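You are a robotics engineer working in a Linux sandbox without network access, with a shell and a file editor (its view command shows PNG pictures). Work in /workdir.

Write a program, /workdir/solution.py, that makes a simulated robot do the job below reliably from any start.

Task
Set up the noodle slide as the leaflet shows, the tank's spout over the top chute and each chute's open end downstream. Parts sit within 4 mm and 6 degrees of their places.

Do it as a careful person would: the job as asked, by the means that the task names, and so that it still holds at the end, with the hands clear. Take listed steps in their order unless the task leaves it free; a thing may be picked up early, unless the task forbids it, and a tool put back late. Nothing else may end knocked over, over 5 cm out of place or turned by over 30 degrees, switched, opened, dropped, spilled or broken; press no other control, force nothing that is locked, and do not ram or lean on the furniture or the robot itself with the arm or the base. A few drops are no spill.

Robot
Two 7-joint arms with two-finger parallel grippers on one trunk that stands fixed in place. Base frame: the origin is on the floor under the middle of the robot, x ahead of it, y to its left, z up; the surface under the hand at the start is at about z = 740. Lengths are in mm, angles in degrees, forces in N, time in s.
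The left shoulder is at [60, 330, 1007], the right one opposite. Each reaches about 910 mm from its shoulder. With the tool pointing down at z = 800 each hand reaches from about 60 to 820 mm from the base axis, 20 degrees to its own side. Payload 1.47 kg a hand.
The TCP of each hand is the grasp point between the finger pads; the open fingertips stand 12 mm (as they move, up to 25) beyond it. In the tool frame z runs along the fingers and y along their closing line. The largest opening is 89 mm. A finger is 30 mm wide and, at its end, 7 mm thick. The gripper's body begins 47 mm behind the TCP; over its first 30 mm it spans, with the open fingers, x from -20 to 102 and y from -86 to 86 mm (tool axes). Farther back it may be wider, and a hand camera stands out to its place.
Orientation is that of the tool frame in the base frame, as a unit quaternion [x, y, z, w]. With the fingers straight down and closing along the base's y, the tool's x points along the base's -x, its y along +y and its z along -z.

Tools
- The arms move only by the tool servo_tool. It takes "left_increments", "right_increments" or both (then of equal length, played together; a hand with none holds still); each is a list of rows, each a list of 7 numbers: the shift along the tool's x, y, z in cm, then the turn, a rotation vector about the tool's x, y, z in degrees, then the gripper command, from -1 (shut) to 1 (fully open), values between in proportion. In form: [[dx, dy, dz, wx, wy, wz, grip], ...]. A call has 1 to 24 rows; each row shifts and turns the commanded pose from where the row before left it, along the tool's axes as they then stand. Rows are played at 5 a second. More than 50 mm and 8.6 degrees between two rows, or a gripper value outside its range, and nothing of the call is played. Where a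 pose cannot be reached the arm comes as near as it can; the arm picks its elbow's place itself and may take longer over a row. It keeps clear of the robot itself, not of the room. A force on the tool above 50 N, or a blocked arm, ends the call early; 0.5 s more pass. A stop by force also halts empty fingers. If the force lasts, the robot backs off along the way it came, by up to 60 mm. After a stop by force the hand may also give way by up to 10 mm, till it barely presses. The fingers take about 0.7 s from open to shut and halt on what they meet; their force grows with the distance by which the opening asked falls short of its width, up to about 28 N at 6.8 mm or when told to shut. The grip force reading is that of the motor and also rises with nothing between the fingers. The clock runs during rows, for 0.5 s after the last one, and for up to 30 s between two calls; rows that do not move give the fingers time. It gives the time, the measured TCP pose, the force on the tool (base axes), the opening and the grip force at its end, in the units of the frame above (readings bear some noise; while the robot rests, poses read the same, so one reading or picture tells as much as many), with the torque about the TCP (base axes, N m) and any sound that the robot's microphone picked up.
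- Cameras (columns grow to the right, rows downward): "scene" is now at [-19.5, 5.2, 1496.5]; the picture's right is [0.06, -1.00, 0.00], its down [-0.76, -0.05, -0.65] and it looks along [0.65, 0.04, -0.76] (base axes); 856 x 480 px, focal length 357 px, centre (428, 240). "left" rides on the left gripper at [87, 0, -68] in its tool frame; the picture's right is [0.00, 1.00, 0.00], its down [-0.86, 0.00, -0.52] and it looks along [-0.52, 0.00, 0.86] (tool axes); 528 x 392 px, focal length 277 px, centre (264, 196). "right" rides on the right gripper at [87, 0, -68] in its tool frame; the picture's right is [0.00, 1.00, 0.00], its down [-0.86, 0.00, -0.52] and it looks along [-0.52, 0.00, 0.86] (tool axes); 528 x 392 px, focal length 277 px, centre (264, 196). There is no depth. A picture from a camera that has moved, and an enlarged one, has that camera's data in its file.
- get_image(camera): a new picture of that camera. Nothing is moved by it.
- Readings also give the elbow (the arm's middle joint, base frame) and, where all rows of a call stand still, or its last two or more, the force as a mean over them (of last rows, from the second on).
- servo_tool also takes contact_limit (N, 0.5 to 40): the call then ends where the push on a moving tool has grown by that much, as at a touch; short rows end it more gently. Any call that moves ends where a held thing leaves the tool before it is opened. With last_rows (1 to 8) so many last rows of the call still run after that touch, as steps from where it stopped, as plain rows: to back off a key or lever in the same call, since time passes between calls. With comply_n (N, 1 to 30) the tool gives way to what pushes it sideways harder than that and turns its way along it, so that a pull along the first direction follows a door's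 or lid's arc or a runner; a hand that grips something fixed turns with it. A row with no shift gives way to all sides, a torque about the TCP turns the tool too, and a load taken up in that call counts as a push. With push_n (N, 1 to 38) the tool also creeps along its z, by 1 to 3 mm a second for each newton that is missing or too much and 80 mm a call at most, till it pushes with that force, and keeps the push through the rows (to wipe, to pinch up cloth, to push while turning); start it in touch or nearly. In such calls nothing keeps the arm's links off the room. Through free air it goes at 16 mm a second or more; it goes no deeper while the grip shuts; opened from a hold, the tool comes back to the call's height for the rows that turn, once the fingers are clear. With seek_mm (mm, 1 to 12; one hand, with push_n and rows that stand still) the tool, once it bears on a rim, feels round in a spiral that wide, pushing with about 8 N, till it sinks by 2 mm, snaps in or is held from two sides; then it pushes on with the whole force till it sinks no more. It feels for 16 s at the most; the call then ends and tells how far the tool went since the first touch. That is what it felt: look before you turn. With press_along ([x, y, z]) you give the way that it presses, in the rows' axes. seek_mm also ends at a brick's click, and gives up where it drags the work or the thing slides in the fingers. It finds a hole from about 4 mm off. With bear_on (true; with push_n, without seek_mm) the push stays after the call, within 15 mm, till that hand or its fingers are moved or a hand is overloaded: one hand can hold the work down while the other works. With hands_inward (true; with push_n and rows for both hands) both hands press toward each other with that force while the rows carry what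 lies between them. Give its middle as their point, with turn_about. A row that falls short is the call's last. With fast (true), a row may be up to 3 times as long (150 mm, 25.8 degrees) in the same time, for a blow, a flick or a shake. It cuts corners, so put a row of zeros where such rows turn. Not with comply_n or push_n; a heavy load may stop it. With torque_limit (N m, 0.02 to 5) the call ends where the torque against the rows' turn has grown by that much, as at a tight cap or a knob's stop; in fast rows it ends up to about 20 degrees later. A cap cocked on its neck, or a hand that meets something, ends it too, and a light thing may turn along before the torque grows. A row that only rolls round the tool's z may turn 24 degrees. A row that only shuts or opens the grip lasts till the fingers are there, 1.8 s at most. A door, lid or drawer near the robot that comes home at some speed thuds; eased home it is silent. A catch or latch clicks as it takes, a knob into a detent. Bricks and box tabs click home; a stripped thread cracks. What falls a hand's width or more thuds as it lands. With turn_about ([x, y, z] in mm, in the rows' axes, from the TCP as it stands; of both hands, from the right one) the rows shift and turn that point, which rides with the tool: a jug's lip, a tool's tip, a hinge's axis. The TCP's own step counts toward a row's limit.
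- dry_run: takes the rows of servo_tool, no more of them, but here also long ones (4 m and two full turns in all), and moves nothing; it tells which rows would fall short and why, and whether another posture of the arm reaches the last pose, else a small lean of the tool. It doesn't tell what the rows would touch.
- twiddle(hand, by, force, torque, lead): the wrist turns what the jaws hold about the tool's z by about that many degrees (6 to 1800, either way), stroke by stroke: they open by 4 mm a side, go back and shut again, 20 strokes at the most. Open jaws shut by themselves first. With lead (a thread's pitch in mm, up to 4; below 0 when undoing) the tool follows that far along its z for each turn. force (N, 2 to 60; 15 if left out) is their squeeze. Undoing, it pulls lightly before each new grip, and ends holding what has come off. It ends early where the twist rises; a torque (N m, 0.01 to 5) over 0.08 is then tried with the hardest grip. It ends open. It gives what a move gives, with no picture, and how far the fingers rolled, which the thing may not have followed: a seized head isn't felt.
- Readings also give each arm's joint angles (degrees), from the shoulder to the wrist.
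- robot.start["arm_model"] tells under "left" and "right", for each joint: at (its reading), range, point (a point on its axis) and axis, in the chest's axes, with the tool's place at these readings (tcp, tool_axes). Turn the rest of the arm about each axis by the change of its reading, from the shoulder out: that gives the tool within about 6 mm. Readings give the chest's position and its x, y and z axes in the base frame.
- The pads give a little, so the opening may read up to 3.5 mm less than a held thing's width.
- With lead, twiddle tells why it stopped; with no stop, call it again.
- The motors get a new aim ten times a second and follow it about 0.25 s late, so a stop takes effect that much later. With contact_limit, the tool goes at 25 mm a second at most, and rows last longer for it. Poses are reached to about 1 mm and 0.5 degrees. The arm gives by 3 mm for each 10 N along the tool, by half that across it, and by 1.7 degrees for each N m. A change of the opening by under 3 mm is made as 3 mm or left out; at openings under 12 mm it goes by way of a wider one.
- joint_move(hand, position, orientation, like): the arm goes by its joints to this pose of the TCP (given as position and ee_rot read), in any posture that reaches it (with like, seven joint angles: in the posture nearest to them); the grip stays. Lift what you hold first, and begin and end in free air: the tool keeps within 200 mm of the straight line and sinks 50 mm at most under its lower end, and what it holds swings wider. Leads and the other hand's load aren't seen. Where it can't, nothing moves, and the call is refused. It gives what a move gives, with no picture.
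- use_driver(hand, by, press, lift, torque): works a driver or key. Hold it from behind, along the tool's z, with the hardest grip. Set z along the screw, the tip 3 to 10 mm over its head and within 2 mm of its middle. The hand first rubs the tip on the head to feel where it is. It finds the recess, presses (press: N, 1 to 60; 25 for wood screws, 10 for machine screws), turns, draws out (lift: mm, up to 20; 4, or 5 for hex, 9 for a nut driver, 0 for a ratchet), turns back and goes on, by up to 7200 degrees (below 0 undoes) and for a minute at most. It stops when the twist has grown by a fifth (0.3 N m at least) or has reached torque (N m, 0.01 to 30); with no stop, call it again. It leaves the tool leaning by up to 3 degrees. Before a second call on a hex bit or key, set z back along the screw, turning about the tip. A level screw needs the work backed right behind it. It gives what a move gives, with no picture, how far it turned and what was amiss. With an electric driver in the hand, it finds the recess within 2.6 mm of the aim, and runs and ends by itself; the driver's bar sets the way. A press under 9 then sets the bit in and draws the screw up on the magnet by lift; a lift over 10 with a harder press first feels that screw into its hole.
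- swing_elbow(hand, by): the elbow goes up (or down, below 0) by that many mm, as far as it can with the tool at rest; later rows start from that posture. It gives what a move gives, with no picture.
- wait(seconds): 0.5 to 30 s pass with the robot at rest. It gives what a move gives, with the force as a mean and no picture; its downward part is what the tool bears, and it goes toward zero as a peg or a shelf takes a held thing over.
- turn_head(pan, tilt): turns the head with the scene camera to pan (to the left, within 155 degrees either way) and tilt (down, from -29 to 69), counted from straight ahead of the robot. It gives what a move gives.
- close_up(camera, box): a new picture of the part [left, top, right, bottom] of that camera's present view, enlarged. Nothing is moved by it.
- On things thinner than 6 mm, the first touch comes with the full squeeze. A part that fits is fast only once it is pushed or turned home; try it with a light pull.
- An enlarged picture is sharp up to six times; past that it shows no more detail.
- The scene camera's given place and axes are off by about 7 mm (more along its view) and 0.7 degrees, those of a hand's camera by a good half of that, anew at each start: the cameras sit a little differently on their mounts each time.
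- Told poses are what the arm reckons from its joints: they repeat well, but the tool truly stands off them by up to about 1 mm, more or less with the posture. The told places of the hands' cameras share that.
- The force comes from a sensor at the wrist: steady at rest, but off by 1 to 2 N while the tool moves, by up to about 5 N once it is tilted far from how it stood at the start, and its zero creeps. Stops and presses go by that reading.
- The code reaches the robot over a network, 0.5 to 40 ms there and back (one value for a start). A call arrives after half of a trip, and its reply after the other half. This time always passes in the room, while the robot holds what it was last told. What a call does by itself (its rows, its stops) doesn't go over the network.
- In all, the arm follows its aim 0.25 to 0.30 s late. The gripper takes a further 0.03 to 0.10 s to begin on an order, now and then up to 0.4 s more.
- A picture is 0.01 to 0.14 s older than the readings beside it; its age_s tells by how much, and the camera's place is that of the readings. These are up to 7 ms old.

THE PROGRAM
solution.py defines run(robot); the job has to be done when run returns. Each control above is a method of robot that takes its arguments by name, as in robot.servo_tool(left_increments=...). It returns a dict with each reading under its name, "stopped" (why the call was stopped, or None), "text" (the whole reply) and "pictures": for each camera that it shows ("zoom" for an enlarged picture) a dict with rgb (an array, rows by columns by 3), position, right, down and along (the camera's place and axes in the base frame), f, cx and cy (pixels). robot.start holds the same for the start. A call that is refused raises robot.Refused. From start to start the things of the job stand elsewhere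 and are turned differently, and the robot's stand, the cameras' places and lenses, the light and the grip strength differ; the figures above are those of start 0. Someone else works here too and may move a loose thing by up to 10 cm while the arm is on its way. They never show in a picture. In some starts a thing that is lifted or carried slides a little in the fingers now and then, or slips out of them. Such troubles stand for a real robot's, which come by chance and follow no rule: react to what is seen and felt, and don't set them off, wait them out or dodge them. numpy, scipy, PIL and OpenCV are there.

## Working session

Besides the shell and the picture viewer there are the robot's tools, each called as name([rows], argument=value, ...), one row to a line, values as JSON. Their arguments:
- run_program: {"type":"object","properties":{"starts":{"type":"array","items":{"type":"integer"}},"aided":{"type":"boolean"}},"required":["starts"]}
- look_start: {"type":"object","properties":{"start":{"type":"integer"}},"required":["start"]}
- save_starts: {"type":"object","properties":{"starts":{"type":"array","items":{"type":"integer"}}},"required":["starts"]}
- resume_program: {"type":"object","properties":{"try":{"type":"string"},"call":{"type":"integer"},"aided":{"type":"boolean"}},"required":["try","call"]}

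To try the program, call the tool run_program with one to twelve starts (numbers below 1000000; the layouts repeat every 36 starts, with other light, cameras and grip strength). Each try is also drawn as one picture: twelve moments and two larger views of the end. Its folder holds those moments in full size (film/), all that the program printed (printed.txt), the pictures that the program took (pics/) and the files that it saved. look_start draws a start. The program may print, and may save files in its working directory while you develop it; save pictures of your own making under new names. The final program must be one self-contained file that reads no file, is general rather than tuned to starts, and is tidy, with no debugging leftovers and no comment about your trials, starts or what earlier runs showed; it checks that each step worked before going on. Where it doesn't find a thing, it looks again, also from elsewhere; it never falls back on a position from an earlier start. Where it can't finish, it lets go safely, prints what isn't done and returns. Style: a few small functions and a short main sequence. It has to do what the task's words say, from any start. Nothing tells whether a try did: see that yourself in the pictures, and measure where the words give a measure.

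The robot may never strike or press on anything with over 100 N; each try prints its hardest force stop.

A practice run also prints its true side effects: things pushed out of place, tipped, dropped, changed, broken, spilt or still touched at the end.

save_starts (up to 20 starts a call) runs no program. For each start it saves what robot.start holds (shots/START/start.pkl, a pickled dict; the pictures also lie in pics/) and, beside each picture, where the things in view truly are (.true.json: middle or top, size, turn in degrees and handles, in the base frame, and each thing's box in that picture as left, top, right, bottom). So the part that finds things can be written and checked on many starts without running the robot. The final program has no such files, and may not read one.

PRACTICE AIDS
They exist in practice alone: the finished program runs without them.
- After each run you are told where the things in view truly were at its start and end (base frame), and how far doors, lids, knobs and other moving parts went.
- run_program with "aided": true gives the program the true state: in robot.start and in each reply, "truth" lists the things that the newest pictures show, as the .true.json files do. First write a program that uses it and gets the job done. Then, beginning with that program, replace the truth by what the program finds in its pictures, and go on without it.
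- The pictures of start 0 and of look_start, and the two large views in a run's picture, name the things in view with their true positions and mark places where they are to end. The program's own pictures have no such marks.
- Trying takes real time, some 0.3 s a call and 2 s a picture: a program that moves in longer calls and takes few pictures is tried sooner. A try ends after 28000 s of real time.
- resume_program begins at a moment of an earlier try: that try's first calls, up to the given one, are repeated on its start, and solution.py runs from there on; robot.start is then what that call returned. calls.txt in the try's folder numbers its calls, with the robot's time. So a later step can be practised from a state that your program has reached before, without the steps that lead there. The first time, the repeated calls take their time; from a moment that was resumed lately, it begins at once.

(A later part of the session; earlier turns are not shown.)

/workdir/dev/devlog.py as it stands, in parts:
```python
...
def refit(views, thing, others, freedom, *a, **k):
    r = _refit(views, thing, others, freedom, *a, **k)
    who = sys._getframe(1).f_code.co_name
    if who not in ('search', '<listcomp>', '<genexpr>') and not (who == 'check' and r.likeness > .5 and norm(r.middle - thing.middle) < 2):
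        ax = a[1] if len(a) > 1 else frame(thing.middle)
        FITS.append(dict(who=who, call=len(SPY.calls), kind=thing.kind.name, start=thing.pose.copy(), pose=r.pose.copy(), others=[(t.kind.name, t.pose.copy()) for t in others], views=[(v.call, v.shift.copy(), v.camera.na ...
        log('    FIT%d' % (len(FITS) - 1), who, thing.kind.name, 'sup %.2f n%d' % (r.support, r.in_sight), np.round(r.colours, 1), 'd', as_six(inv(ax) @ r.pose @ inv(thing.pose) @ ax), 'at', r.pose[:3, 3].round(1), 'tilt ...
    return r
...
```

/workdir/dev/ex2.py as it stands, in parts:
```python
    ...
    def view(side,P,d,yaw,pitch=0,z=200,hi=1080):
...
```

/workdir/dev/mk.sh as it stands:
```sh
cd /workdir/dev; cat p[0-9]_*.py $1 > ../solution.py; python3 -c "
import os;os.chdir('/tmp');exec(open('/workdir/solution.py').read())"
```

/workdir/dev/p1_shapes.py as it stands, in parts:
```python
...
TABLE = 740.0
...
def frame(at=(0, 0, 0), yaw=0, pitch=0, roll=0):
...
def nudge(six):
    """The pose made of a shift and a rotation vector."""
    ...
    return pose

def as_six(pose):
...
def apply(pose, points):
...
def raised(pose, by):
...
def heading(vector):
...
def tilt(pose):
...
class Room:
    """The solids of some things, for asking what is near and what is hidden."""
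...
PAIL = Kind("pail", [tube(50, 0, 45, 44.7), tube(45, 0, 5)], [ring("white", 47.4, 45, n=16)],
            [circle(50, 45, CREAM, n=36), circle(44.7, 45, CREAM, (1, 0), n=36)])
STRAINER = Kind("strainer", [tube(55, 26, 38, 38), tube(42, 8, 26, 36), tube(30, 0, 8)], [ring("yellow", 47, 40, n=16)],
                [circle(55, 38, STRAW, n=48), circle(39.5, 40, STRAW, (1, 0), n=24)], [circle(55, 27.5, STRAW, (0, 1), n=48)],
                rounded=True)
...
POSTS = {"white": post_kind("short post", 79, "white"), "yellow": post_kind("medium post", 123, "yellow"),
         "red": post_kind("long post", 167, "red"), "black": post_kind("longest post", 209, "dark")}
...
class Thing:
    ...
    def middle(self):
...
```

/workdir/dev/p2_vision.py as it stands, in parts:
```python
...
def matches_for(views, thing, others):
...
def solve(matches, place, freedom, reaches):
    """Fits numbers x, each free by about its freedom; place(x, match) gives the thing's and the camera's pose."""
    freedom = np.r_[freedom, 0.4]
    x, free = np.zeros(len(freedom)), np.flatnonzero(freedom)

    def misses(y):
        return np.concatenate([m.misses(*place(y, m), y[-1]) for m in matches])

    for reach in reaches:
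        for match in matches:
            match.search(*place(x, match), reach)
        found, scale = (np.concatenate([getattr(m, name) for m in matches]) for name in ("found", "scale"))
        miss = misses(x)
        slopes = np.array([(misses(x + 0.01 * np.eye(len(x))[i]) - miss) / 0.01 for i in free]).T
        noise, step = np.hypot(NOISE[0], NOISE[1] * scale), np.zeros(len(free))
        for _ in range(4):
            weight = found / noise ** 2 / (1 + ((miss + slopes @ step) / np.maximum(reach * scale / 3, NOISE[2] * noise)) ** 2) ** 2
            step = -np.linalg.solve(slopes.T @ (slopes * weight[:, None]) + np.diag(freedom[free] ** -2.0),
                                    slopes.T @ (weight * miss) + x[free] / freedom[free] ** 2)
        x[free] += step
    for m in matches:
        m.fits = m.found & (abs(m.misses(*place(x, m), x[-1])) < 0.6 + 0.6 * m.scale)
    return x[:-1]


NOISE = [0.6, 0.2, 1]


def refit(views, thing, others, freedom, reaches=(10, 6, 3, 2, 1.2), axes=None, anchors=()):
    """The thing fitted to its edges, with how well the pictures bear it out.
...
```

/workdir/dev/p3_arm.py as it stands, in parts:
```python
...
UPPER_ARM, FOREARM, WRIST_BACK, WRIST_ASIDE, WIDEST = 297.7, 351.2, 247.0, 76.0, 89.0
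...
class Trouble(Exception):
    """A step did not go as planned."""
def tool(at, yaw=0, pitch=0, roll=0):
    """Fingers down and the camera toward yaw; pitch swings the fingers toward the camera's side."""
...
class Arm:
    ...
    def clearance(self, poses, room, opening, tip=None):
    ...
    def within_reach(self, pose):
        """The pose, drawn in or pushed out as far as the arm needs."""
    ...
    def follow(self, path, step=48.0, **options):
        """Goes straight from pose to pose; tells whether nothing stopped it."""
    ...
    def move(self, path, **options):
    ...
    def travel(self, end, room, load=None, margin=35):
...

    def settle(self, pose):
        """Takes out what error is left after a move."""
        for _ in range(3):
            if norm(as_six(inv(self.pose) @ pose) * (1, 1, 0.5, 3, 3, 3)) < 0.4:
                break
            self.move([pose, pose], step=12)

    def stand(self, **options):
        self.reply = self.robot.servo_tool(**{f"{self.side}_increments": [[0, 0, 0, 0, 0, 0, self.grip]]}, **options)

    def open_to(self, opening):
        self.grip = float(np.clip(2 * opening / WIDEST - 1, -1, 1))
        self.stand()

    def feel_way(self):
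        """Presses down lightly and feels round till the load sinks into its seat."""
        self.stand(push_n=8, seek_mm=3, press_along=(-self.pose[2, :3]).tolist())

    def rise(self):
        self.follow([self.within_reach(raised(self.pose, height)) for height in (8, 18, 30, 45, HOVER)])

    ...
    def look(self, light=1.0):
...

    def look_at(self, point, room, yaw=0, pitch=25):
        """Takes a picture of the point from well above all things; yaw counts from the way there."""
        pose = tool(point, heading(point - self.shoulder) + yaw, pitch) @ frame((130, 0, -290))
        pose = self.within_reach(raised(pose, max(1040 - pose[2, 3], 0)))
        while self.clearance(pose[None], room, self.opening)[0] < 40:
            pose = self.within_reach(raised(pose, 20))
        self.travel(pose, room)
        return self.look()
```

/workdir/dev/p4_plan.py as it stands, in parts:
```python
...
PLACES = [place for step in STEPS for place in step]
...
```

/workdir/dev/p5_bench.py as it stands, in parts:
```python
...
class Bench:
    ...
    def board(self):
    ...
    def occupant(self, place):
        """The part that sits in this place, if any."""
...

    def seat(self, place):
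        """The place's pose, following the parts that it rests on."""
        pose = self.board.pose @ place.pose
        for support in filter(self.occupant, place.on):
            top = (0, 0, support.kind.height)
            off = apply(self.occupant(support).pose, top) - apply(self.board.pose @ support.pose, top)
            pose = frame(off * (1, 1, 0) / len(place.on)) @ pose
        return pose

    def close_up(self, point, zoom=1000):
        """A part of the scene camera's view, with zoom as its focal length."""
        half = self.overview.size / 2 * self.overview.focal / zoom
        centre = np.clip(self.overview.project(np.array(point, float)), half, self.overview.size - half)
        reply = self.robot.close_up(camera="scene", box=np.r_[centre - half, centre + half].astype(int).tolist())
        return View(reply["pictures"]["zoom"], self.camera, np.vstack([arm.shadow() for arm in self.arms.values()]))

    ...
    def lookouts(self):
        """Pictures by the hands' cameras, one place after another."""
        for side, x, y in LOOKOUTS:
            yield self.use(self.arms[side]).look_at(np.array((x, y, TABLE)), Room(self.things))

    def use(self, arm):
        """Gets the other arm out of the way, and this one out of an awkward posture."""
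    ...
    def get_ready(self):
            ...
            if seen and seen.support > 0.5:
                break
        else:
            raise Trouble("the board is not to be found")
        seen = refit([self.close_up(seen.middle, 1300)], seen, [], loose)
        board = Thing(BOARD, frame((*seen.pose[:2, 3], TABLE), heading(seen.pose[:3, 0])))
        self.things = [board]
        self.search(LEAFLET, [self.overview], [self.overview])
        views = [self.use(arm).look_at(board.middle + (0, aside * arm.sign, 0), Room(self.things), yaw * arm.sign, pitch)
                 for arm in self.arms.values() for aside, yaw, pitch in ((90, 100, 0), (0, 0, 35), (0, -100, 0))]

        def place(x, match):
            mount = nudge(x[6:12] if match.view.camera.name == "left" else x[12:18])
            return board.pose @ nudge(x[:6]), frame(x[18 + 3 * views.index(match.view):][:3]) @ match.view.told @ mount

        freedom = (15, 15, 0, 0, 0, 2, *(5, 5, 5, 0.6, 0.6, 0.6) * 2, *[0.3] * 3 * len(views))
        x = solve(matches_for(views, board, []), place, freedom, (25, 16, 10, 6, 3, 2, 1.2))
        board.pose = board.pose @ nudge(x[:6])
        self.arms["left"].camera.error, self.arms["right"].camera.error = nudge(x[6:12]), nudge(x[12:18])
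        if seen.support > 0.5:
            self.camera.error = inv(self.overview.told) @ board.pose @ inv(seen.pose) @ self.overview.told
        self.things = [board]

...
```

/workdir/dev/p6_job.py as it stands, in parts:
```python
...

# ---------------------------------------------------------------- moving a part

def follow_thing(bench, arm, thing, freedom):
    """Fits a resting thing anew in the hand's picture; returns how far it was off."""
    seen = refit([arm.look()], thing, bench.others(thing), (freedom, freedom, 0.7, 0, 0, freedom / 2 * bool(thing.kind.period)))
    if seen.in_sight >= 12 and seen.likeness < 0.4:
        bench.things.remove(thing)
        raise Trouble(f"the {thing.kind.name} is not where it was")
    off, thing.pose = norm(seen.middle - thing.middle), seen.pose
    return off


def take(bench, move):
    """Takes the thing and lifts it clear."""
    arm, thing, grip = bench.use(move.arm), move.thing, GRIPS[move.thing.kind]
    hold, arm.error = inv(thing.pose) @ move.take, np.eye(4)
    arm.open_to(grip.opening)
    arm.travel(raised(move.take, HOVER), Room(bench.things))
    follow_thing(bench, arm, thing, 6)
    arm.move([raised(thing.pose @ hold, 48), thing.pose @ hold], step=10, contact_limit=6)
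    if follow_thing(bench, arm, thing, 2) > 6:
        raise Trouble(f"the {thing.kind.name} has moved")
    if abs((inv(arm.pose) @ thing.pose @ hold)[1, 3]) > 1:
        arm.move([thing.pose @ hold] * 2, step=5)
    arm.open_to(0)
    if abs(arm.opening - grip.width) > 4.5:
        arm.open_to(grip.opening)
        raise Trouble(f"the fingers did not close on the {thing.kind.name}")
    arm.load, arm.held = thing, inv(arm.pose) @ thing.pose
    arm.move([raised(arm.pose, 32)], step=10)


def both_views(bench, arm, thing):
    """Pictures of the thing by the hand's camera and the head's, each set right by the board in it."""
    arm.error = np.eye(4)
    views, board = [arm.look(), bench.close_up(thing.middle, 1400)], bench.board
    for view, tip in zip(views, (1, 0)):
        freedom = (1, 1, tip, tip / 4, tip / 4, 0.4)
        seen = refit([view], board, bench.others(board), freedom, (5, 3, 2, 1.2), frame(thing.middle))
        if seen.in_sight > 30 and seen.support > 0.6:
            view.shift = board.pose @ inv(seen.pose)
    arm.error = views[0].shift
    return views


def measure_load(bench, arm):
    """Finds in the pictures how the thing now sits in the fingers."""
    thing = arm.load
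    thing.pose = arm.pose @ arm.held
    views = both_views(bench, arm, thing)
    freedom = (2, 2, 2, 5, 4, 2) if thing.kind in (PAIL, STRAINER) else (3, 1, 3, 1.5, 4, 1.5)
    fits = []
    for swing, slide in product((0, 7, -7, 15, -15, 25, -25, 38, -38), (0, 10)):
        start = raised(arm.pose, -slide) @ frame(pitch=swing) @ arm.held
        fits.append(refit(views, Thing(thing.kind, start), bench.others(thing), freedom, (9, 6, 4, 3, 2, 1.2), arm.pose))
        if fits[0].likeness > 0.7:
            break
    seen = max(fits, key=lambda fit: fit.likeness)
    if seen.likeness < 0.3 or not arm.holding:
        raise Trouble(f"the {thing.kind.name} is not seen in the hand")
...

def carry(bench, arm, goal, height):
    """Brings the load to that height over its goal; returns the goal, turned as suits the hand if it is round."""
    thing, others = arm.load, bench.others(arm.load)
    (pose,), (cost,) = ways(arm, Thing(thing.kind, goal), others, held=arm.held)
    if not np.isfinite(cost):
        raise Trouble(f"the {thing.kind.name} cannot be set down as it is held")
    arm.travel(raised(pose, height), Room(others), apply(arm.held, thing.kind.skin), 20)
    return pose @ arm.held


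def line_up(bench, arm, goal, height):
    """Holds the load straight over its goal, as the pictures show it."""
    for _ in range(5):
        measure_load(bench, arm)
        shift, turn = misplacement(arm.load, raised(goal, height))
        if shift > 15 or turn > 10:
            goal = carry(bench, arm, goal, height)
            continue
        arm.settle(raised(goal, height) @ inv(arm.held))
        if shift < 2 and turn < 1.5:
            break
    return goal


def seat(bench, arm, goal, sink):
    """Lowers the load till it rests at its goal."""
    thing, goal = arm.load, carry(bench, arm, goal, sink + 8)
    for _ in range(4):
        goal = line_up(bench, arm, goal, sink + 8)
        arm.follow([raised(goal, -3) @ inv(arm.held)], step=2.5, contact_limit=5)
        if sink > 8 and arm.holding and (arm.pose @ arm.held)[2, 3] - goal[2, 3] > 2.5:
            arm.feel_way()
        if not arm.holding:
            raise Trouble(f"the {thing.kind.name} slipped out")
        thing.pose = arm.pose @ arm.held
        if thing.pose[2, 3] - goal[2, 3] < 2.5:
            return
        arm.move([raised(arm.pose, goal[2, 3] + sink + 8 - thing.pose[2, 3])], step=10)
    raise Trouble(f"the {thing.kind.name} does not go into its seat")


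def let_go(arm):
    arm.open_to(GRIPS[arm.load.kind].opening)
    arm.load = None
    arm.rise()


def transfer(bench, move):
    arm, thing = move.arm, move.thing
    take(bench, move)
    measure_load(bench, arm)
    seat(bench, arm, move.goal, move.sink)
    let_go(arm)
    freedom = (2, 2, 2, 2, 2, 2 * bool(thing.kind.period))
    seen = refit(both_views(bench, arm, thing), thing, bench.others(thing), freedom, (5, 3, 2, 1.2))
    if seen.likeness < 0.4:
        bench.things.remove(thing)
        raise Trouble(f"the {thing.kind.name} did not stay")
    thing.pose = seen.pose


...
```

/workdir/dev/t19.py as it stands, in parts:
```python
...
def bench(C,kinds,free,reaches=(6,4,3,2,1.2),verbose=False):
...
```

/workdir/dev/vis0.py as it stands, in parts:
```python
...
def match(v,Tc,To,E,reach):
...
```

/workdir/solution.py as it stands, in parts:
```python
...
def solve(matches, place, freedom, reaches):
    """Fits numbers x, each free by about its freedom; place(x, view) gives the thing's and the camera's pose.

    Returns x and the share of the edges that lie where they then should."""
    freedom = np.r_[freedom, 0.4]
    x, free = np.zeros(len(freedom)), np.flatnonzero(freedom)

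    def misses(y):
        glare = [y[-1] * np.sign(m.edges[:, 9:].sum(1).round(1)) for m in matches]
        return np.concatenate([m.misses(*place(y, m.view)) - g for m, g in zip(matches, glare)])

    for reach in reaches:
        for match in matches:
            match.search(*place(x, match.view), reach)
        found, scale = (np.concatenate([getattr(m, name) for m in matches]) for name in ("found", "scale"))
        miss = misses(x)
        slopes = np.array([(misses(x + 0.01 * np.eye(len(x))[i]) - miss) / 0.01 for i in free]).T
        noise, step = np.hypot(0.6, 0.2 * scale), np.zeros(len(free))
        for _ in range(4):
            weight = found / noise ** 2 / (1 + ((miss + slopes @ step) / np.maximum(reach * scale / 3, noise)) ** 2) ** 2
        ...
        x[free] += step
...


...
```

```bash
cd /workdir/dev && python3 - <<'E'
import re
def sub(f,a,b,n=1):
    s=open(f).read();assert s.count(a)>=1,(f,a);open(f,'w').write(s.replace(a,b))
# p2: inline noise
sub('p2_vision.py',"np.hypot(NOISE[0], NOISE[1] * scale)","np.hypot(0.6, 0.2 * scale)")
sub('p2_vision.py',"NOISE[2] * noise","noise")
sub('p2_vision.py',"NOISE = [0.6, 0.2, 1]\n\n\n","")
# p3
s=open('p3_arm.py').read()
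i=s.index('    def look_at(')
s=s[:i]+'''    def look_from(self, pose, room):
        """Takes a picture from this pose, raised to well above all things."""
        pose = self.within_reach(raised(pose, max(1040 - pose[2, 3], 0)))
        while self.clearance(pose[None], room, self.opening)[0] < 40:
            pose = self.within_reach(raised(pose, 20))
        self.travel(pose, room)
        return self.look()

    def facing(self, point, yaw=0, pitch=0):
        """A tool pose at the point; yaw counts from the way there."""
        return tool(point, heading(point - self.shoulder) + yaw, pitch)
'''
i=s.index('    def feel_way(');j=s.index('    def rise(')
s=s[:i]+s[j:]
i=s.index('    def settle(');j=s.index('    def stand(')
s=s[:i]+'''    def settle(self, pose):
        """Brings the load to that pose, taking out what error is left after a move."""
        for _ in range(4):
            if norm(as_six(inv(self.pose @ self.held) @ pose) * (1, 1, 0.3, 1, 1, 1)) < 0.5:
                break
            self.move([pose @ inv(self.held)] * 2, step=12)

'''+s[j:]
i=s.index('    def stand(');j=s.index('    def rise(')
s=s[:i]+'''    def open_to(self, opening):
        self.grip = float(np.clip(2 * opening / WIDEST - 1, -1, 1))
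        self.follow([self.pose])

'''+s[j:]
open('p3_arm.py','w').write(s)
# p5
sub('p5_bench.py',"""            yield self.use(self.arms[side]).look_at(np.array((x, y, TABLE)), Room(self.things))""",
"""            arm = self.use(self.arms[side])
            yield arm.look_from(arm.facing(np.array((x, y, TABLE)), pitch=25) @ frame((130, 0, -290)), Room(self.things))""")
s=open('p5_bench.py').read()
i=s.index('        views = [self.use(arm).look_at(');j=s.index('        if seen.support > 0.5:\n            self.camera.error')
s=s[:i]+'''        views = [self.use(arm).look_from(arm.facing(board.middle + (-20, 30 * arm.sign, 0), yaw * arm.sign), Room(self.things))
                 for arm in self.arms.values() for yaw in (110, 0, -110)]

        def place(x, match):
            own = x[6:15] if match.view.camera.name == "left" else x[15:24]
            return board.pose @ nudge(x[:6]), frame(own[6:]) @ match.view.told @ nudge(own[:6])

        freedom = (15, 15, 0, 0, 0, 2, *(4, 4, 4, 0.4, 0.4, 0.4, 0.7, 0.7, 0.7) * 2)
        x = solve(matches_for(views, board, []), place, freedom, (25, 16, 10, 6, 3, 2, 1.2))
        board.pose = board.pose @ nudge(x[:6])
        self.arms["left"].camera.error, self.arms["right"].camera.error = nudge(x[6:12]), nudge(x[15:21])
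'''+s[j:]
open('p5_bench.py','w').write(s)
s=open('p6_job.py').read()
i=s.index('def follow_thing(');j=s.index('def take(')
s=s[:i]+'''def follow_thing(bench, arm, thing, freedom):
    """Fits a resting thing anew in the hand's picture; returns how far it was off."""
    seen = refit([arm.look(SHADE)], thing, bench.others(thing), (freedom, freedom, 0.7, 0, 0, freedom / 2 * bool(thing.kind.period)))
    if seen.in_sight >= 12 and seen.likeness < 0.25:
        bench.things.remove(thing)
        raise Trouble(f"the {thing.kind.name} is not where it was")
    off, thing.pose = norm(seen.middle - thing.middle), seen.pose
    return off


'''+s[j:]
i=s.index('def both_views(');j=s.index('def carry(')
s=s[:i]+'''def both_views(bench, arm, thing):
    """Pictures of the thing by the hand's camera and by the head's."""
    arm.error = np.eye(4)
    return [arm.look(SHADE), bench.close_up(thing.middle, 1400 if thing.kind.radius > 70 else 1800)]


def measure_load(bench, arm):
    """Finds in the pictures how the thing now sits in the fingers, and where the hand is over the board."""
    thing, others = arm.load, bench.others(arm.load)
    thing.pose = arm.pose @ arm.held
    views = both_views(bench, arm, thing)
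    freedom = (2, 2, 2, 5, 4, 2) if thing.kind in (PAIL, STRAINER) else (3, 1, 3, 1.5, 4, 1.5)
    seen = None
    for slide, swing in product((0, 10, 20), (0, 7, -7, 15, -15, 25, -25, 38, -38)):
        start = Thing(thing.kind, raised(arm.pose, -slide) @ frame(pitch=swing) @ arm.held)
        fit = refit(views, start, others, freedom, (6, 4, 3, 2, 1.2), arm.pose, bench.anchors(thing))
        if seen is None or fit.likeness > seen.likeness + 0.08:
            seen = fit
        if seen.likeness > 0.55:
            break
    if seen.likeness < 0.25 or not arm.holding:
        raise Trouble(f"the {thing.kind.name} is not seen in the hand")
    arm.error = seen.shift
    thing.pose, arm.held = seen.pose, inv(arm.pose) @ seen.pose


'''+s[j:]
sub_a='''        arm.settle(raised(goal, height) @ inv(arm.held))'''
s=s.replace(sub_a,'''        arm.settle(raised(goal, height))''')
i=s.index('def seat(');j=s.index('def let_go(')
s=s[:i]+'''def seat(bench, arm, goal, sink):
    """Lowers the load till it rests at its goal; where it catches on a rim, lifts it and aims anew."""
    thing, goal = arm.load, carry(bench, arm, goal, sink + 8)
    for _ in range(7):
        goal = line_up(bench, arm, goal, sink + 6)
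        arm.follow([raised(goal, -4) @ inv(arm.held)], step=2.2, contact_limit=5)
        if not arm.holding:
            raise Trouble(f"the {thing.kind.name} slipped out")
        thing.pose = arm.pose @ arm.held
        if thing.pose[2, 3] - goal[2, 3] < (min(sink / 2, 4) or 12):
            return
        arm.move([raised(arm.pose, goal[2, 3] + sink + 6 - thing.pose[2, 3])], step=10)
    raise Trouble(f"the {thing.kind.name} does not go into its seat")


'''+s[j:]
s=s.replace('''seen = refit(both_views(bench, arm, thing), thing, bench.others(thing), freedom, (5, 3, 2, 1.2))
    if seen.likeness < 0.4:''','''seen = refit(both_views(bench, arm, thing), thing, bench.others(thing), freedom, (5, 3, 2, 1.2), anchors=bench.anchors(thing))
    if seen.likeness < 0.3:''')
s=s.replace('''# ---------------------------------------------------------------- moving a part
''','''# ---------------------------------------------------------------- moving a part

SHADE = 0.35  # how much light may be left under the hand

''')
open('p6_job.py','w').write(s)
sub('p5_bench.py','''    def close_up(self, point''','''    def anchors(self, thing):
        """The board and the posts in it, by which a picture of this thing can be set right."""
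        posts = [self.occupant(place) for place in PLACES if place.kind in POSTS.values()]
        return [self.board, *(post for post in posts if post and post is not thing and norm(post.middle - thing.middle) < 160)]

    def close_up(self, point''')
sub('devlog.py',"    if who not in ('search', '<listcomp>', '<genexpr>') and not","    if who == 'measure_load' and FITS and FITS[-1]['call'] == len(SPY.calls) and r.likeness < FITS[-1]['likeness'] + .08: return r\n    if who not in ('search', '<listcomp>', '<genexpr>') and not")
sub('devlog.py',"args=(freedom, a, k), likeness","args=(freedom, a[:2]), likeness")
sub('devlog.py',"'tilt %.1f' % tilt(r.pose))","'tilt %.1f' % tilt(r.pose), 'sh', apply(r.shift, thing.middle).round(1) - thing.middle.round(1))")
E
sh mk.sh devlog.py; python3 t6.py 0 1 2 3 4 5 6 7 8 9 2>&1 | cut -c1-400
```

```text
   missing ['short post', 'tank']
   missing ['tank']
0 24.9s  lt 1.00 e0/0 rk 0.86 e0/0 tn 0.83 e0/0 lgce 0.99 e1/0 lgce 0.90 e2/0 stce 0.95 e1/0 pl 0.99 e3/0 sr 0.74 e2/0 cp 0.93 e2/0 cp 0.92 e2/0 ltpt 0.82 e1/0 lgpt 0.92 e1/0 lgpt 0.91 e1/0 mmpt 0.85 e1/0 mmpt 0.83 e1/0 stpt 0.77 e1/0 ld 1.00 e0/0 stpt 0.64 e2/0 tk 0.93 e3/1
   missing ['short post']
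1 25.2s  lt 0.97 e0/0 rk 0.88 e0/0 tn 0.91 e0/0 lgce 0.95 e4/0 lgce 0.95 e4/0 stce 0.97 e5/0 pl 1.00 e2/0 sr 0.76 e4/0 cp 0.94 e4/0 cp 0.92 e2/0 ltpt 0.88 e3/0 lgpt 0.93 e2/0 lgpt 0.93 e3/0 mmpt 0.86 e3/0 mmpt 0.82 e3/0 stpt 0.71 e2/0 tk 0.97 e2/1 ld 1.00 e0/0 stpt 0.69 e1/0
2 26.5s  lt 0.99 e0/0 rk 0.76 e0/0 tn 0.97 e0/0 lgce 0.96 e1/0 lgce 0.96 e1/0 stce 0.97 e2/1 pl 1.00 e1/0 sr 0.80 e0/0 cp 0.92 e1/0 cp 0.92 e1/0 ltpt 0.89 e1/0 lgpt 0.92 e0/0 lgpt 0.92 e0/0 mmpt 0.88 e1/0 mmpt 0.81 e1/0 stpt 0.79 e1/0 stpt 0.79 e1/0 tk 0.97 e2/0 ld 1.00 e0/0
3 26.7s  lt 0.94 e0/0 rk 0.82 e0/0 tn 0.78 e0/0 lgce 0.97 e1/0 lgce 0.95 e1/1 stce 0.94 e1/0 pl 1.00 e2/0 sr 0.84 e3/0 cp 0.94 e3/0 cp 0.93 e3/0 ltpt 0.87 e1/0 lgpt 0.94 e2/0 lgpt 0.94 e1/0 mmpt 0.87 e2/0 mmpt 0.83 e2/0 stpt 0.80 e2/0 stpt 0.79 e4/0 tk 0.96 e4/1 ld 1.00 e0/0
   missing ['short post']
4 25.3s  lt 0.94 e0/0 rk 0.75 e0/0 tn 0.86 e0/0 lgce 0.97 e5/1 lgce 0.95 e5/0 stce 0.95 e5/1 pl 1.00 e2/0 sr 0.74 e4/0 cp 0.96 e3/0 cp 0.96 e2/0 ltpt 0.81 e5/0 lgpt 0.91 e3/0 lgpt 0.89 e4/0 mmpt 0.86 e4/0 mmpt 0.81 e4/0 stpt 0.74 e3/0 tk 0.97 e5/0 ld 1.00 e0/0 stpt 0.66 e4/0
5 28.1s  lt 0.98 e0/0 rk 0.87 e0/0 tn 0.92 e0/0 lgce 1.00 e2/0 lgce 0.90 e1/0 stce 0.93 e0/0 pl 0.99 e2/0 sr 0.80 e2/0 cp 0.94 e1/0 cp 0.91 e1/0 ltpt 0.84 e1/0 lgpt 0.94 e1/0 lgpt 0.92 e1/0 mmpt 0.87 e1/0 mmpt 0.83 e2/0 stpt 0.83 e2/0 stpt 0.71 e2/0 tk 0.90 e2/2 ld 1.00 e0/0
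   missing ['short post']
   missing ['short post']
   missing ['short post']
   missing ['short post']
   missing ['short post']
   missing ['short post']
   missing ['short post']
6 29.9s  lt 0.99 e0/0 rk 0.89 e0/0 tn 0.81 e0/0 lgce 0.96 e3/0 lgce 0.95 e2/0 stce 0.94 e3/0 pl 1.00 e2/0 sr 0.75 e1/0 cp 0.89 e1/0 cp 0.89 e1/0 ltpt 0.89 e1/0 lgpt 0.93 e0/0 lgpt 0.83 e1/0 mmpt 0.83 e0/0 mmpt 0.82 e0/0 stpt 0.74 e1/0 tk 0.97 e1/0 ld 1.00 e0/0
7 26.2s  lt 0.99 e0/0 rk 0.84 e0/0 tn 0.83 e0/0 lgce 0.97 e0/0 lgce 0.88 e1/0 stce 0.99 e1/0 pl 1.00 e2/0 sr 0.82 e2/0 cp 1.00 e1/0 cp 0.97 e1/0 ltpt 0.84 e1/0 lgpt 0.95 e1/0 lgpt 0.92 e1/0 mmpt 0.90 e1/0 mmpt 0.85 e2/0 stpt 0.80 e2/0 stpt 0.76 e2/0 tk 0.96 e2/0 ld 1.00 e0/0
8 29.4s  lt 0.97 e0/0 rk 0.62 e0/0 tn 0.94 e0/0 lgce 0.95 e2/0 lgce 0.95 e1/1 stce 0.88 e2/1 pl 0.92 e1/0 sr 0.75 e1/0 cp 0.94 e1/0 cp 0.93 e1/0 ltpt 0.87 e1/0 lgpt 0.91 e1/0 lgpt 0.89 e1/0 mmpt 0.84 e0/0 mmpt 0.77 e1/0 stpt 0.74 e1/0 stpt 0.66 e1/0 tk 0.94 e4/1 ld 1.00 e0/0
   missing ['short post']
9 27.9s  lt 0.98 e0/0 rk 0.73 e0/0 tn 0.89 e0/0 lgce 0.97 e1/1 lgce 0.97 e1/0 stce 0.94 e1/0 pl 1.00 e2/0 sr 0.76 e2/0 cp 0.92 e2/0 cp 0.81 e2/0 ltpt 0.86 e1/0 lgpt 0.94 e1/0 lgpt 0.88 e1/0 mmpt 0.88 e0/0 mmpt 0.86 e1/0 stpt 0.74 e1/0 tk 0.88 e3/0 ld 1.00 e0/0 stpt 0.74 e1/0
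```

run_program(starts=[0,1,2,3,5,7], aided=true)

```text
start 0: the program ran to its end; ended at 473 s after 343 calls; force stops 0; side effects: none; picture: runs/011_start0/film.png
truly, at the start (base frame, mm): noodle slide board middle [580.0, 82.0, 754.0], turned -82.0 degrees; short bamboo post middle [706.0, -416.0, 784.0], turned 63.0 degrees; short bamboo post middle [751.0, -139.0, 784.0], turned 142.0 degrees; medium bamboo post middle [635.0, -306.0, 812.0], turned -95.0 degrees; medium bamboo post middle [631.0, -356.0, 812.0], turned -95.0 degrees; long bamboo post middle [693.0, -236.0, 834.0], turned -95.0 degrees; long bamboo post middle [689.0, -286.0, 834.0], turned -95.0 degrees; longest bamboo post middle [685.0, -336.0, 855.0], turned -95.0 degrees; long bamboo chute middle [778.0, 443.0, 766.0], turned -77.0 degrees; short bamboo chute middle [536.0, 504.0, 765.0], turned -94.0 degrees; long bamboo chute middle [447.0, 436.0, 766.0], turned 88.0 degrees; catch pail middle [539.0, -235.0, 762.0], turned -89.0 degrees; woven strainer middle [528.0, -423.0, 760.0], turned 7.0 degrees; dipping cup middle [437.0, -181.0, 765.0], turned 80.0 degrees; dipping cup middle [425.0, -284.0, 765.0], turned 149.0 degrees; bamboo water tank middle [643.0, 546.0, 775.0], turned 40.0 degrees
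truly, at the end (base frame, mm): noodle slide board middle [580.0, 82.0, 754.0], turned -82.0 degrees; short bamboo post middle [533.0, -36.0, 790.0], turned 116.0 degrees; short bamboo post middle [751.0, -139.0, 784.0], turned 142.0 degrees; medium bamboo post middle [635.0, -306.0, 812.0], turned -95.0 degrees; medium bamboo post middle [652.0, -43.0, 812.0], turned -147.0 degrees; long bamboo post middle [693.0, -236.0, 834.0], turned -95.0 degrees; long bamboo post middle [689.0, -286.0, 834.0], turned -95.0 degrees; longest bamboo post middle [685.0, -336.0, 855.0], turned -95.0 degrees; long bamboo chute middle [778.0, 443.0, 766.0], turned -77.0 degrees; short bamboo chute middle [536.0, 504.0, 765.0], turned -94.0 degrees; long bamboo chute middle [447.0, 436.0, 766.0], turned 88.0 degrees; catch pail middle [515.0, 192.0, 786.0], turned -23.0 degrees; woven strainer middle [515.0, 193.0, 803.0], turned 133.0 degrees; dipping cup middle [579.0, 101.0, 789.0], turned 148.0 degrees; dipping cup middle [590.0, 28.0, 789.0], turned -142.0 degrees; bamboo water tank middle [643.0, 546.0, 775.0], turned 40.0 degrees
the medium post is not where it was
the medium post is not where it was
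the medium post is not where it was
the medium post is not where it was
the medium post is not where it was
Not in place: short post, longest post, medium post, long post, long post, long chute, short chute, long chute, tank, lid

start 1: the program ran to its end; ended at 881 s after 709 calls; force stops 0; side effects: none; picture: runs/011_start1/film.png
truly, at the start (base frame, mm): noodle slide board middle [557.0, 10.0, 754.0], turned -88.0 degrees; short bamboo post middle [820.0, -308.0, 784.0], turned 165.0 degrees; short bamboo post middle [733.0, -114.0, 784.0], turned -69.0 degrees; medium bamboo post middle [649.0, -366.0, 812.0], turned -89.0 degrees; medium bamboo post middle [650.0, -416.0, 812.0], turned -89.0 degrees; long bamboo post middle [700.0, -291.0, 834.0], turned -89.0 degrees; long bamboo post middle [701.0, -341.0, 834.0], turned -89.0 degrees; longest bamboo post middle [702.0, -391.0, 855.0], turned -89.0 degrees; long bamboo chute middle [582.0, 246.0, 766.0], turned -179.0 degrees; short bamboo chute middle [544.0, 452.0, 765.0], turned 170.0 degrees; long bamboo chute middle [513.0, 318.0, 766.0], turned -175.0 degrees; catch pail middle [507.0, -299.0, 762.0], turned -92.0 degrees; woven strainer middle [492.0, -437.0, 760.0], turned 160.0 degrees; dipping cup middle [457.0, -583.0, 765.0], turned -136.0 degrees; dipping cup middle [377.0, -92.0, 765.0], turned 50.0 degrees; bamboo water tank middle [848.0, 315.0, 775.0], turned 89.0 degrees
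truly, at the end (base frame, mm): noodle slide board middle [557.0, 10.0, 754.0], turned -88.0 degrees; short bamboo post middle [493.0, 37.0, 790.0], turned 108.0 degrees; short bamboo post middle [500.0, -103.0, 790.0], turned -51.0 degrees; medium bamboo post middle [546.0, -126.0, 812.0], turned -64.0 degrees; medium bamboo post middle [615.0, -123.0, 812.0], turned -16.0 degrees; long bamboo post middle [623.0, -67.0, 834.0], turned -71.0 degrees; long bamboo post middle [617.0, 72.0, 834.0], turned -116.0 degrees; longest bamboo post middle [613.0, 162.0, 855.0], turned -42.0 degrees; long bamboo chute middle [497.0, -33.0, 850.0], turned 92.0 degrees; short bamboo chute middle [580.0, -124.0, 894.0], turned -177.0 degrees; long bamboo chute middle [620.0, 1.0, 938.0], turned -87.0 degrees; catch pail middle [505.0, 126.0, 786.0], turned -60.0 degrees; woven strainer middle [505.0, 125.0, 803.0], turned -137.0 degrees; dipping cup middle [559.0, 29.0, 789.0], turned -28.0 degrees; dipping cup middle [563.0, -46.0, 789.0], turned 82.0 degrees; bamboo water tank middle [614.0, 144.0, 989.0], turned -87.0 degrees
the short post is not seen in the hand
no cup is to be found
Not in place: cup, cup, short chute

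start 2: the program ran to its end; ended at 492 s after 369 calls; force stops 0; side effects: none; picture: runs/011_start2/film.png
truly, at the start (base frame, mm): noodle slide board middle [577.0, 47.0, 754.0], turned -91.0 degrees; short bamboo post middle [410.0, 61.0, 784.0], turned 153.0 degrees; short bamboo post middle [460.0, -508.0, 784.0], turned 64.0 degrees; medium bamboo post middle [701.0, -347.0, 812.0], turned -87.0 degrees; medium bamboo post middle [703.0, -397.0, 812.0], turned -87.0 degrees; long bamboo post middle [749.0, -270.0, 834.0], turned -87.0 degrees; long bamboo post middle [751.0, -320.0, 834.0], turned -87.0 degrees; longest bamboo post middle [754.0, -369.0, 855.0], turned -87.0 degrees; long bamboo chute middle [561.0, 283.0, 766.0], turned -178.0 degrees; short bamboo chute middle [570.0, 571.0, 765.0], turned -140.0 degrees; long bamboo chute middle [496.0, 403.0, 766.0], turned -170.0 degrees; catch pail middle [538.0, -233.0, 762.0], turned -83.0 degrees; woven strainer middle [580.0, -408.0, 760.0], turned -91.0 degrees; dipping cup middle [401.0, -161.0, 765.0], turned 77.0 degrees; dipping cup middle [410.0, -329.0, 765.0], turned 42.0 degrees; bamboo water tank middle [682.0, 435.0, 775.0], turned 91.0 degrees
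truly, at the end (base frame, mm): noodle slide board middle [577.0, 47.0, 754.0], turned -91.0 degrees; short bamboo post middle [516.0, 77.0, 790.0], turned 122.0 degrees; short bamboo post middle [515.0, -63.0, 790.0], turned 124.0 degrees; medium bamboo post middle [701.0, -347.0, 812.0], turned -87.0 degrees; medium bamboo post middle [629.0, -88.0, 812.0], turned -133.0 degrees; long bamboo post middle [749.0, -270.0, 834.0], turned -87.0 degrees; long bamboo post middle [751.0, -320.0, 834.0], turned -87.0 degrees; longest bamboo post middle [754.0, -369.0, 855.0], turned -87.0 degrees; long bamboo chute middle [561.0, 283.0, 766.0], turned -178.0 degrees; short bamboo chute middle [570.0, 571.0, 765.0], turned -140.0 degrees; long bamboo chute middle [496.0, 403.0, 766.0], turned -170.0 degrees; catch pail middle [530.0, 167.0, 786.0], turned -24.0 degrees; woven strainer middle [529.0, 167.0, 803.0], turned -48.0 degrees; dipping cup middle [579.0, -9.0, 789.0], turned 106.0 degrees; dipping cup middle [580.0, 66.0, 789.0], turned 102.0 degrees; bamboo water tank middle [682.0, 435.0, 775.0], turned 91.0 degrees
the medium post is not where it was
the medium post is not where it was
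the medium post is not where it was
the medium post is not where it was
the medium post is not where it was
Not in place: longest post, medium post, long post, long post, long chute, short chute, long chute, tank, lid

start 3: the program ran to its end; ended at 470 s after 352 calls; force stops 0; side effects: none; picture: runs/011_start3/film.png
truly, at the start (base frame, mm): noodle slide board middle [529.0, 124.0, 754.0], turned -91.0 degrees; short bamboo post middle [430.0, -378.0, 784.0], turned -155.0 degrees; short bamboo post middle [379.0, -12.0, 784.0], turned 159.0 degrees; medium bamboo post middle [642.0, -254.0, 812.0], turned -82.0 degrees; medium bamboo post middle [649.0, -303.0, 812.0], turned -82.0 degrees; long bamboo post middle [684.0, -172.0, 834.0], turned -82.0 degrees; long bamboo post middle [690.0, -222.0, 834.0], turned -82.0 degrees; longest bamboo post middle [697.0, -272.0, 855.0], turned -82.0 degrees; long bamboo chute middle [510.0, 398.0, 766.0], turned -174.0 degrees; short bamboo chute middle [411.0, 640.0, 765.0], turned 42.0 degrees; long bamboo chute middle [497.0, 486.0, 766.0], turned 180.0 degrees; catch pail middle [526.0, -144.0, 762.0], turned -94.0 degrees; woven strainer middle [473.0, -281.0, 760.0], turned 12.0 degrees; dipping cup middle [363.0, -107.0, 765.0], turned 121.0 degrees; dipping cup middle [350.0, -234.0, 765.0], turned 86.0 degrees; bamboo water tank middle [658.0, 575.0, 775.0], turned -48.0 degrees
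truly, at the end (base frame, mm): noodle slide board middle [529.0, 124.0, 754.0], turned -91.0 degrees; short bamboo post middle [466.0, 14.0, 790.0], turned -102.0 degrees; short bamboo post middle [379.0, -12.0, 784.0], turned 159.0 degrees; medium bamboo post middle [642.0, -254.0, 812.0], turned -82.0 degrees; medium bamboo post middle [581.0, -11.0, 812.0], turned -143.0 degrees; long bamboo post middle [684.0, -172.0, 834.0], turned -82.0 degrees; long bamboo post middle [690.0, -222.0, 834.0], turned -82.0 degrees; longest bamboo post middle [697.0, -272.0, 855.0], turned -82.0 degrees; long bamboo chute middle [510.0, 398.0, 766.0], turned -174.0 degrees; short bamboo chute middle [411.0, 640.0, 765.0], turned 42.0 degrees; long bamboo chute middle [497.0, 486.0, 766.0], turned 180.0 degrees; catch pail middle [482.0, 242.0, 786.0], turned -48.0 degrees; woven strainer middle [483.0, 242.0, 803.0], turned 54.0 degrees; dipping cup middle [532.0, 69.0, 789.0], turned 150.0 degrees; dipping cup middle [533.0, 143.0, 789.0], turned 149.0 degrees; bamboo water tank middle [658.0, 575.0, 775.0], turned -48.0 degrees
the medium post is not where it was
the medium post is not where it was
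the medium post is not where it was
the medium post is not where it was
the medium post is not where it was
Not in place: short post, longest post, medium post, long post, long post, long chute, short chute, long chute, tank, lid

start 5: the program ran to its end; ended at 530 s after 386 calls; force stops 0; side effects: none; picture: runs/011_start5/film.png
truly, at the start (base frame, mm): noodle slide board middle [560.0, 146.0, 754.0], turned -96.0 degrees; short bamboo post middle [573.0, -357.0, 784.0], turned 174.0 degrees; short bamboo post middle [650.0, -369.0, 784.0], turned 78.0 degrees; medium bamboo post middle [634.0, -197.0, 812.0], turned -91.0 degrees; medium bamboo post middle [633.0, -247.0, 812.0], turned -91.0 degrees; long bamboo post middle [687.0, -123.0, 834.0], turned -91.0 degrees; long bamboo post middle [686.0, -173.0, 834.0], turned -91.0 degrees; longest bamboo post middle [685.0, -223.0, 855.0], turned -91.0 degrees; long bamboo chute middle [514.0, 402.0, 766.0], turned -172.0 degrees; short bamboo chute middle [347.0, 435.0, 765.0], turned 92.0 degrees; long bamboo chute middle [702.0, 533.0, 766.0], turned 169.0 degrees; catch pail middle [507.0, -177.0, 762.0], turned -83.0 degrees; woven strainer middle [482.0, -357.0, 760.0], turned 98.0 degrees; dipping cup middle [366.0, 76.0, 765.0], turned -81.0 degrees; dipping cup middle [370.0, -74.0, 765.0], turned -39.0 degrees; bamboo water tank middle [457.0, 521.0, 775.0], turned 170.0 degrees
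truly, at the end (base frame, mm): noodle slide board middle [560.0, 146.0, 754.0], turned -96.0 degrees; short bamboo post middle [486.0, 43.0, 790.0], turned -148.0 degrees; short bamboo post middle [650.0, -369.0, 784.0], turned 78.0 degrees; medium bamboo post middle [634.0, -197.0, 812.0], turned -91.0 degrees; medium bamboo post middle [599.0, 5.0, 812.0], turned -128.0 degrees; long bamboo post middle [687.0, -123.0, 834.0], turned -91.0 degrees; long bamboo post middle [686.0, -173.0, 834.0], turned -91.0 degrees; longest bamboo post middle [685.0, -223.0, 855.0], turned -91.0 degrees; long bamboo chute middle [514.0, 402.0, 766.0], turned -172.0 degrees; short bamboo chute middle [347.0, 435.0, 765.0], turned 92.0 degrees; long bamboo chute middle [702.0, 533.0, 766.0], turned 169.0 degrees; catch pail middle [525.0, 269.0, 786.0], turned -74.0 degrees; woven strainer middle [527.0, 268.0, 803.0], turned 154.0 degrees; dipping cup middle [565.0, 163.0, 789.0], turned -57.0 degrees; dipping cup middle [556.0, 91.0, 789.0], turned -30.0 degrees; bamboo water tank middle [457.0, 521.0, 775.0], turned 170.0 degrees
the medium post is not where it was
the medium post is not where it was
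the medium post is not where it was
the medium post is not where it was
the medium post is not where it was
Not in place: short post, longest post, medium post, long post, long post, long chute, short chute, long chute, tank, lid

start 7: the program ran to its end; ended at 600 s after 473 calls; force stops 0; side effects: none; picture: runs/011_start7/film.png
truly, at the start (base frame, mm): noodle slide board middle [510.0, 145.0, 754.0], turned 72.0 degrees; short bamboo post middle [502.0, -425.0, 784.0], turned 87.0 degrees; short bamboo post middle [291.0, -265.0, 784.0], turned 163.0 degrees; medium bamboo post middle [577.0, -255.0, 812.0], turned -92.0 degrees; medium bamboo post middle [575.0, -305.0, 812.0], turned -92.0 degrees; long bamboo post middle [631.0, -182.0, 834.0], turned -92.0 degrees; long bamboo post middle [629.0, -232.0, 834.0], turned -92.0 degrees; longest bamboo post middle [628.0, -282.0, 855.0], turned -92.0 degrees; long bamboo chute middle [466.0, 408.0, 766.0], turned -178.0 degrees; short bamboo chute middle [424.0, 623.0, 765.0], turned 3.0 degrees; long bamboo chute middle [421.0, 491.0, 766.0], turned 172.0 degrees; catch pail middle [420.0, -152.0, 762.0], turned -87.0 degrees; woven strainer middle [466.0, -292.0, 760.0], turned -86.0 degrees; dipping cup middle [280.0, -79.0, 765.0], turned -84.0 degrees; dipping cup middle [289.0, 35.0, 765.0], turned -87.0 degrees; bamboo water tank middle [635.0, 547.0, 775.0], turned -8.0 degrees
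truly, at the end (base frame, mm): noodle slide board middle [510.0, 145.0, 754.0], turned 72.0 degrees; short bamboo post middle [603.0, 231.0, 790.0], turned 144.0 degrees; short bamboo post middle [291.0, -265.0, 784.0], turned 163.0 degrees; medium bamboo post middle [501.0, 290.0, 812.0], turned -110.0 degrees; medium bamboo post middle [575.0, -305.0, 812.0], turned -92.0 degrees; long bamboo post middle [433.0, 107.0, 834.0], turned -95.0 degrees; long bamboo post middle [475.0, 241.0, 834.0], turned -50.0 degrees; longest bamboo post middle [404.0, 21.0, 855.0], turned -50.0 degrees; long bamboo chute middle [466.0, 408.0, 766.0], turned -178.0 degrees; short bamboo chute middle [424.0, 623.0, 765.0], turned 3.0 degrees; long bamboo chute middle [421.0, 491.0, 766.0], turned 172.0 degrees; catch pail middle [520.0, 18.0, 786.0], turned -75.0 degrees; woven strainer middle [522.0, 18.0, 803.0], turned -80.0 degrees; dipping cup middle [526.0, 200.0, 789.0], turned -87.0 degrees; dipping cup middle [503.0, 128.0, 789.0], turned -75.0 degrees; bamboo water tank middle [635.0, 547.0, 775.0], turned -8.0 degrees
the medium post is not where it was
the medium post is not where it was
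the medium post is not where it was
the medium post is not where it was
the medium post is not where it was
Not in place: short post, medium post, long chute, short chute, long chute, tank, lid
```

```bash
cd /workdir && grep -n -B3 "PRINT" runs/011_start0/log.txt | grep FIT | cut -c1-220; grep "follow_thing.*post" runs/011_start7/log.txt | cut -c1-150 | head -30
```

```text
365-    FIT40 follow_thing medium post sup 0.25 n44 [0.1 0.1 0.2] d [-0.24 -0.1   0.09  0.    0.    0.  ] at [ 634.4 -306.7  745.9] tilt 0.0 sh [0. 0. 0.]
391-    FIT44 follow_thing medium post sup 0.37 n52 [0.1 0.1 0.8] d [-0.09 -0.03 -0.3   0.    0.   -0.  ] at [ 634.2 -306.7  745.6] tilt 0.0 sh [0. 0. 0.]
416-    FIT47 follow_thing medium post sup 0.31 n52 [0.1 0.2 0.7] d [-0.27 -0.33 -0.27  0.    0.   -0.  ] at [ 634.1 -306.9  745.6] tilt 0.0 sh [0. 0. 0.]
441-    FIT51 follow_thing medium post sup 0.37 n52 [0.2 0.1 0.8] d [-0.25  0.23 -0.21  0.    0.    0.  ] at [ 634.4 -306.3  745.8] tilt 0.0 sh [0. 0. 0.]
466-    FIT55 follow_thing medium post sup 0.35 n52 [0.1 0.2 0.8] d [-0.58 -0.15 -0.16  0.    0.    0.  ] at [ 634.1 -306.6  745.8] tilt 0.0 sh [0. 0. 0.]
480-    FIT56 check short chute sup 0.94 n195 [1.] d [-1.17 -1.12  1.39  0.    0.   -0.03] at [535.3 501.3 743. ] tilt 0.0 sh [0. 0. 0.]
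481-    FIT57 check pail sup 0.00 n0 [] d [-0. -0.  0. -0.  0. -0.] at [516.1 192.1 764.1] tilt 0.1 sh [0. 0. 0.]
    FIT28 follow_thing short post sup 0.83 n117 [0.9] d [ 2.69 -1.52  0.21  0.    0.    0.  ] at [ 501.6 -425.5  739.4] tilt 0.0 sh [0. 0. 0.]
    FIT29 follow_thing short post sup 0.61 n117 [0.3 0.9] d [ 0.07  0.   -0.11  0.    0.    0.  ] at [ 501.7 -425.5  739.2] tilt 0.0 sh [0. 0. 0.]
    FIT35 follow_thing longest post sup 0.73 n118 [1.  1.  0.7] d [0.61 0.04 0.37 0.   0.   0.  ] at [ 626.7 -281.9  744.6] tilt 0.0 sh [0. 0. 0.]
    FIT36 follow_thing longest post sup 0.71 n116 [0.8 1.  0.8] d [-0.3  -0.18  0.1   0.    0.    0.  ] at [ 626.4 -282.1  744.7] tilt 0.0 sh [0. 0. 0
    FIT42 follow_thing long post sup 0.80 n110 [1.  1.  0.6] d [ 0.75 -0.27  0.    0.    0.    0.  ] at [ 630.1 -182.3  744.5] tilt 0.0 sh [0. 0. 0.]
    FIT43 follow_thing long post sup 0.79 n109 [0.6 1.  0.7] d [ 0.08 -0.3   0.35  0.    0.    0.  ] at [ 630.2 -182.6  744.9] tilt 0.0 sh [0. 0. 0.]
    FIT48 follow_thing medium post sup 0.59 n98 [0.9] d [ 1.28 -0.48  0.33  0.    0.    0.  ] at [ 575.9 -255.6  745.5] tilt 0.0 sh [0. 0. 0.]
    FIT49 follow_thing medium post sup 0.50 n98 [0.3 0.7 0.3] d [-0.02 -0.18  0.09  0.    0.    0.  ] at [ 575.9 -255.8  745.6] tilt 0.0 sh [0. 0. 0.]
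    FIT55 follow_thing long post sup 0.62 n110 [1.  1.  0.4] d [ 0.61 -0.27  0.    0.    0.    0.  ] at [ 628.5 -232.3  744.2] tilt 0.0 sh [0. 0. 0.]
    FIT56 follow_thing long post sup 0.67 n110 [0.2 1.  0.6] d [-0.3  -0.17  0.19  0.    0.    0.  ] at [ 628.2 -232.5  744.4] tilt 0.0 sh [0. 0. 0.]
    FIT61 follow_thing medium post sup 0.53 n98 [1.] d [ 1.59 -0.52  0.48  0.    0.    0.  ] at [ 574.5 -305.5  745.6] tilt 0.0 sh [0. 0. 0.]
    FIT62 follow_thing medium post sup 0.47 n98 [0.  0.3 0.4] d [-0.04 -0.13  0.37  0.    0.    0.  ] at [ 574.4 -305.7  746. ] tilt 0.0 sh [0. 0. 0.]
    FIT66 follow_thing medium post sup 0.48 n98 [1.] d [ 1.13 -0.44  0.36  0.    0.   -0.  ] at [ 574.3 -305.6  745.7] tilt 0.0 sh [0. 0. 0.]
    FIT67 follow_thing medium post sup 0.43 n98 [0.  0.3 0.3] d [ 0.08 -0.25  0.33  0.    0.   -0.  ] at [ 574.4 -305.8  746. ] tilt 0.0 sh [0. 0. 0.]
    FIT71 follow_thing medium post sup 0.53 n100 [1.] d [ 1.13 -0.36  0.39  0.    0.    0.  ] at [ 574.3 -305.7  745.6] tilt 0.0 sh [0. 0. 0.]
    FIT72 follow_thing medium post sup 0.43 n98 [0.  0.3 0.4] d [ 0.12 -0.05  0.41  0.    0.    0.  ] at [ 574.5 -305.7  746. ] tilt 0.0 sh [0. 0. 0.]
    FIT76 follow_thing medium post sup 0.49 n99 [1.] d [ 1.2  -0.22  0.33  0.    0.    0.  ] at [ 574.3 -305.4  745.7] tilt 0.0 sh [0. 0. 0.]
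    FIT77 follow_thing medium post sup 0.42 n98 [0.  0.3 0.4] d [ 0.16 -0.2   0.41  0.    0.    0.  ] at [ 574.5 -305.6  746.1] tilt 0.0 sh [0. 0. 0.]
    FIT79 follow_thing medium post sup 0.49 n98 [1.] d [ 1.21 -0.49  0.28  0.    0.    0.  ] at [ 574.3 -305.7  745.7] tilt 0.0 sh [0. 0. 0.]
    FIT80 follow_thing medium post sup 0.41 n98 [0.  0.3 0.4] d [0.26 0.11 0.43 0.   0.   0.  ] at [ 574.5 -305.5  746.1] tilt 0.0 sh [0. 0. 0.]
```

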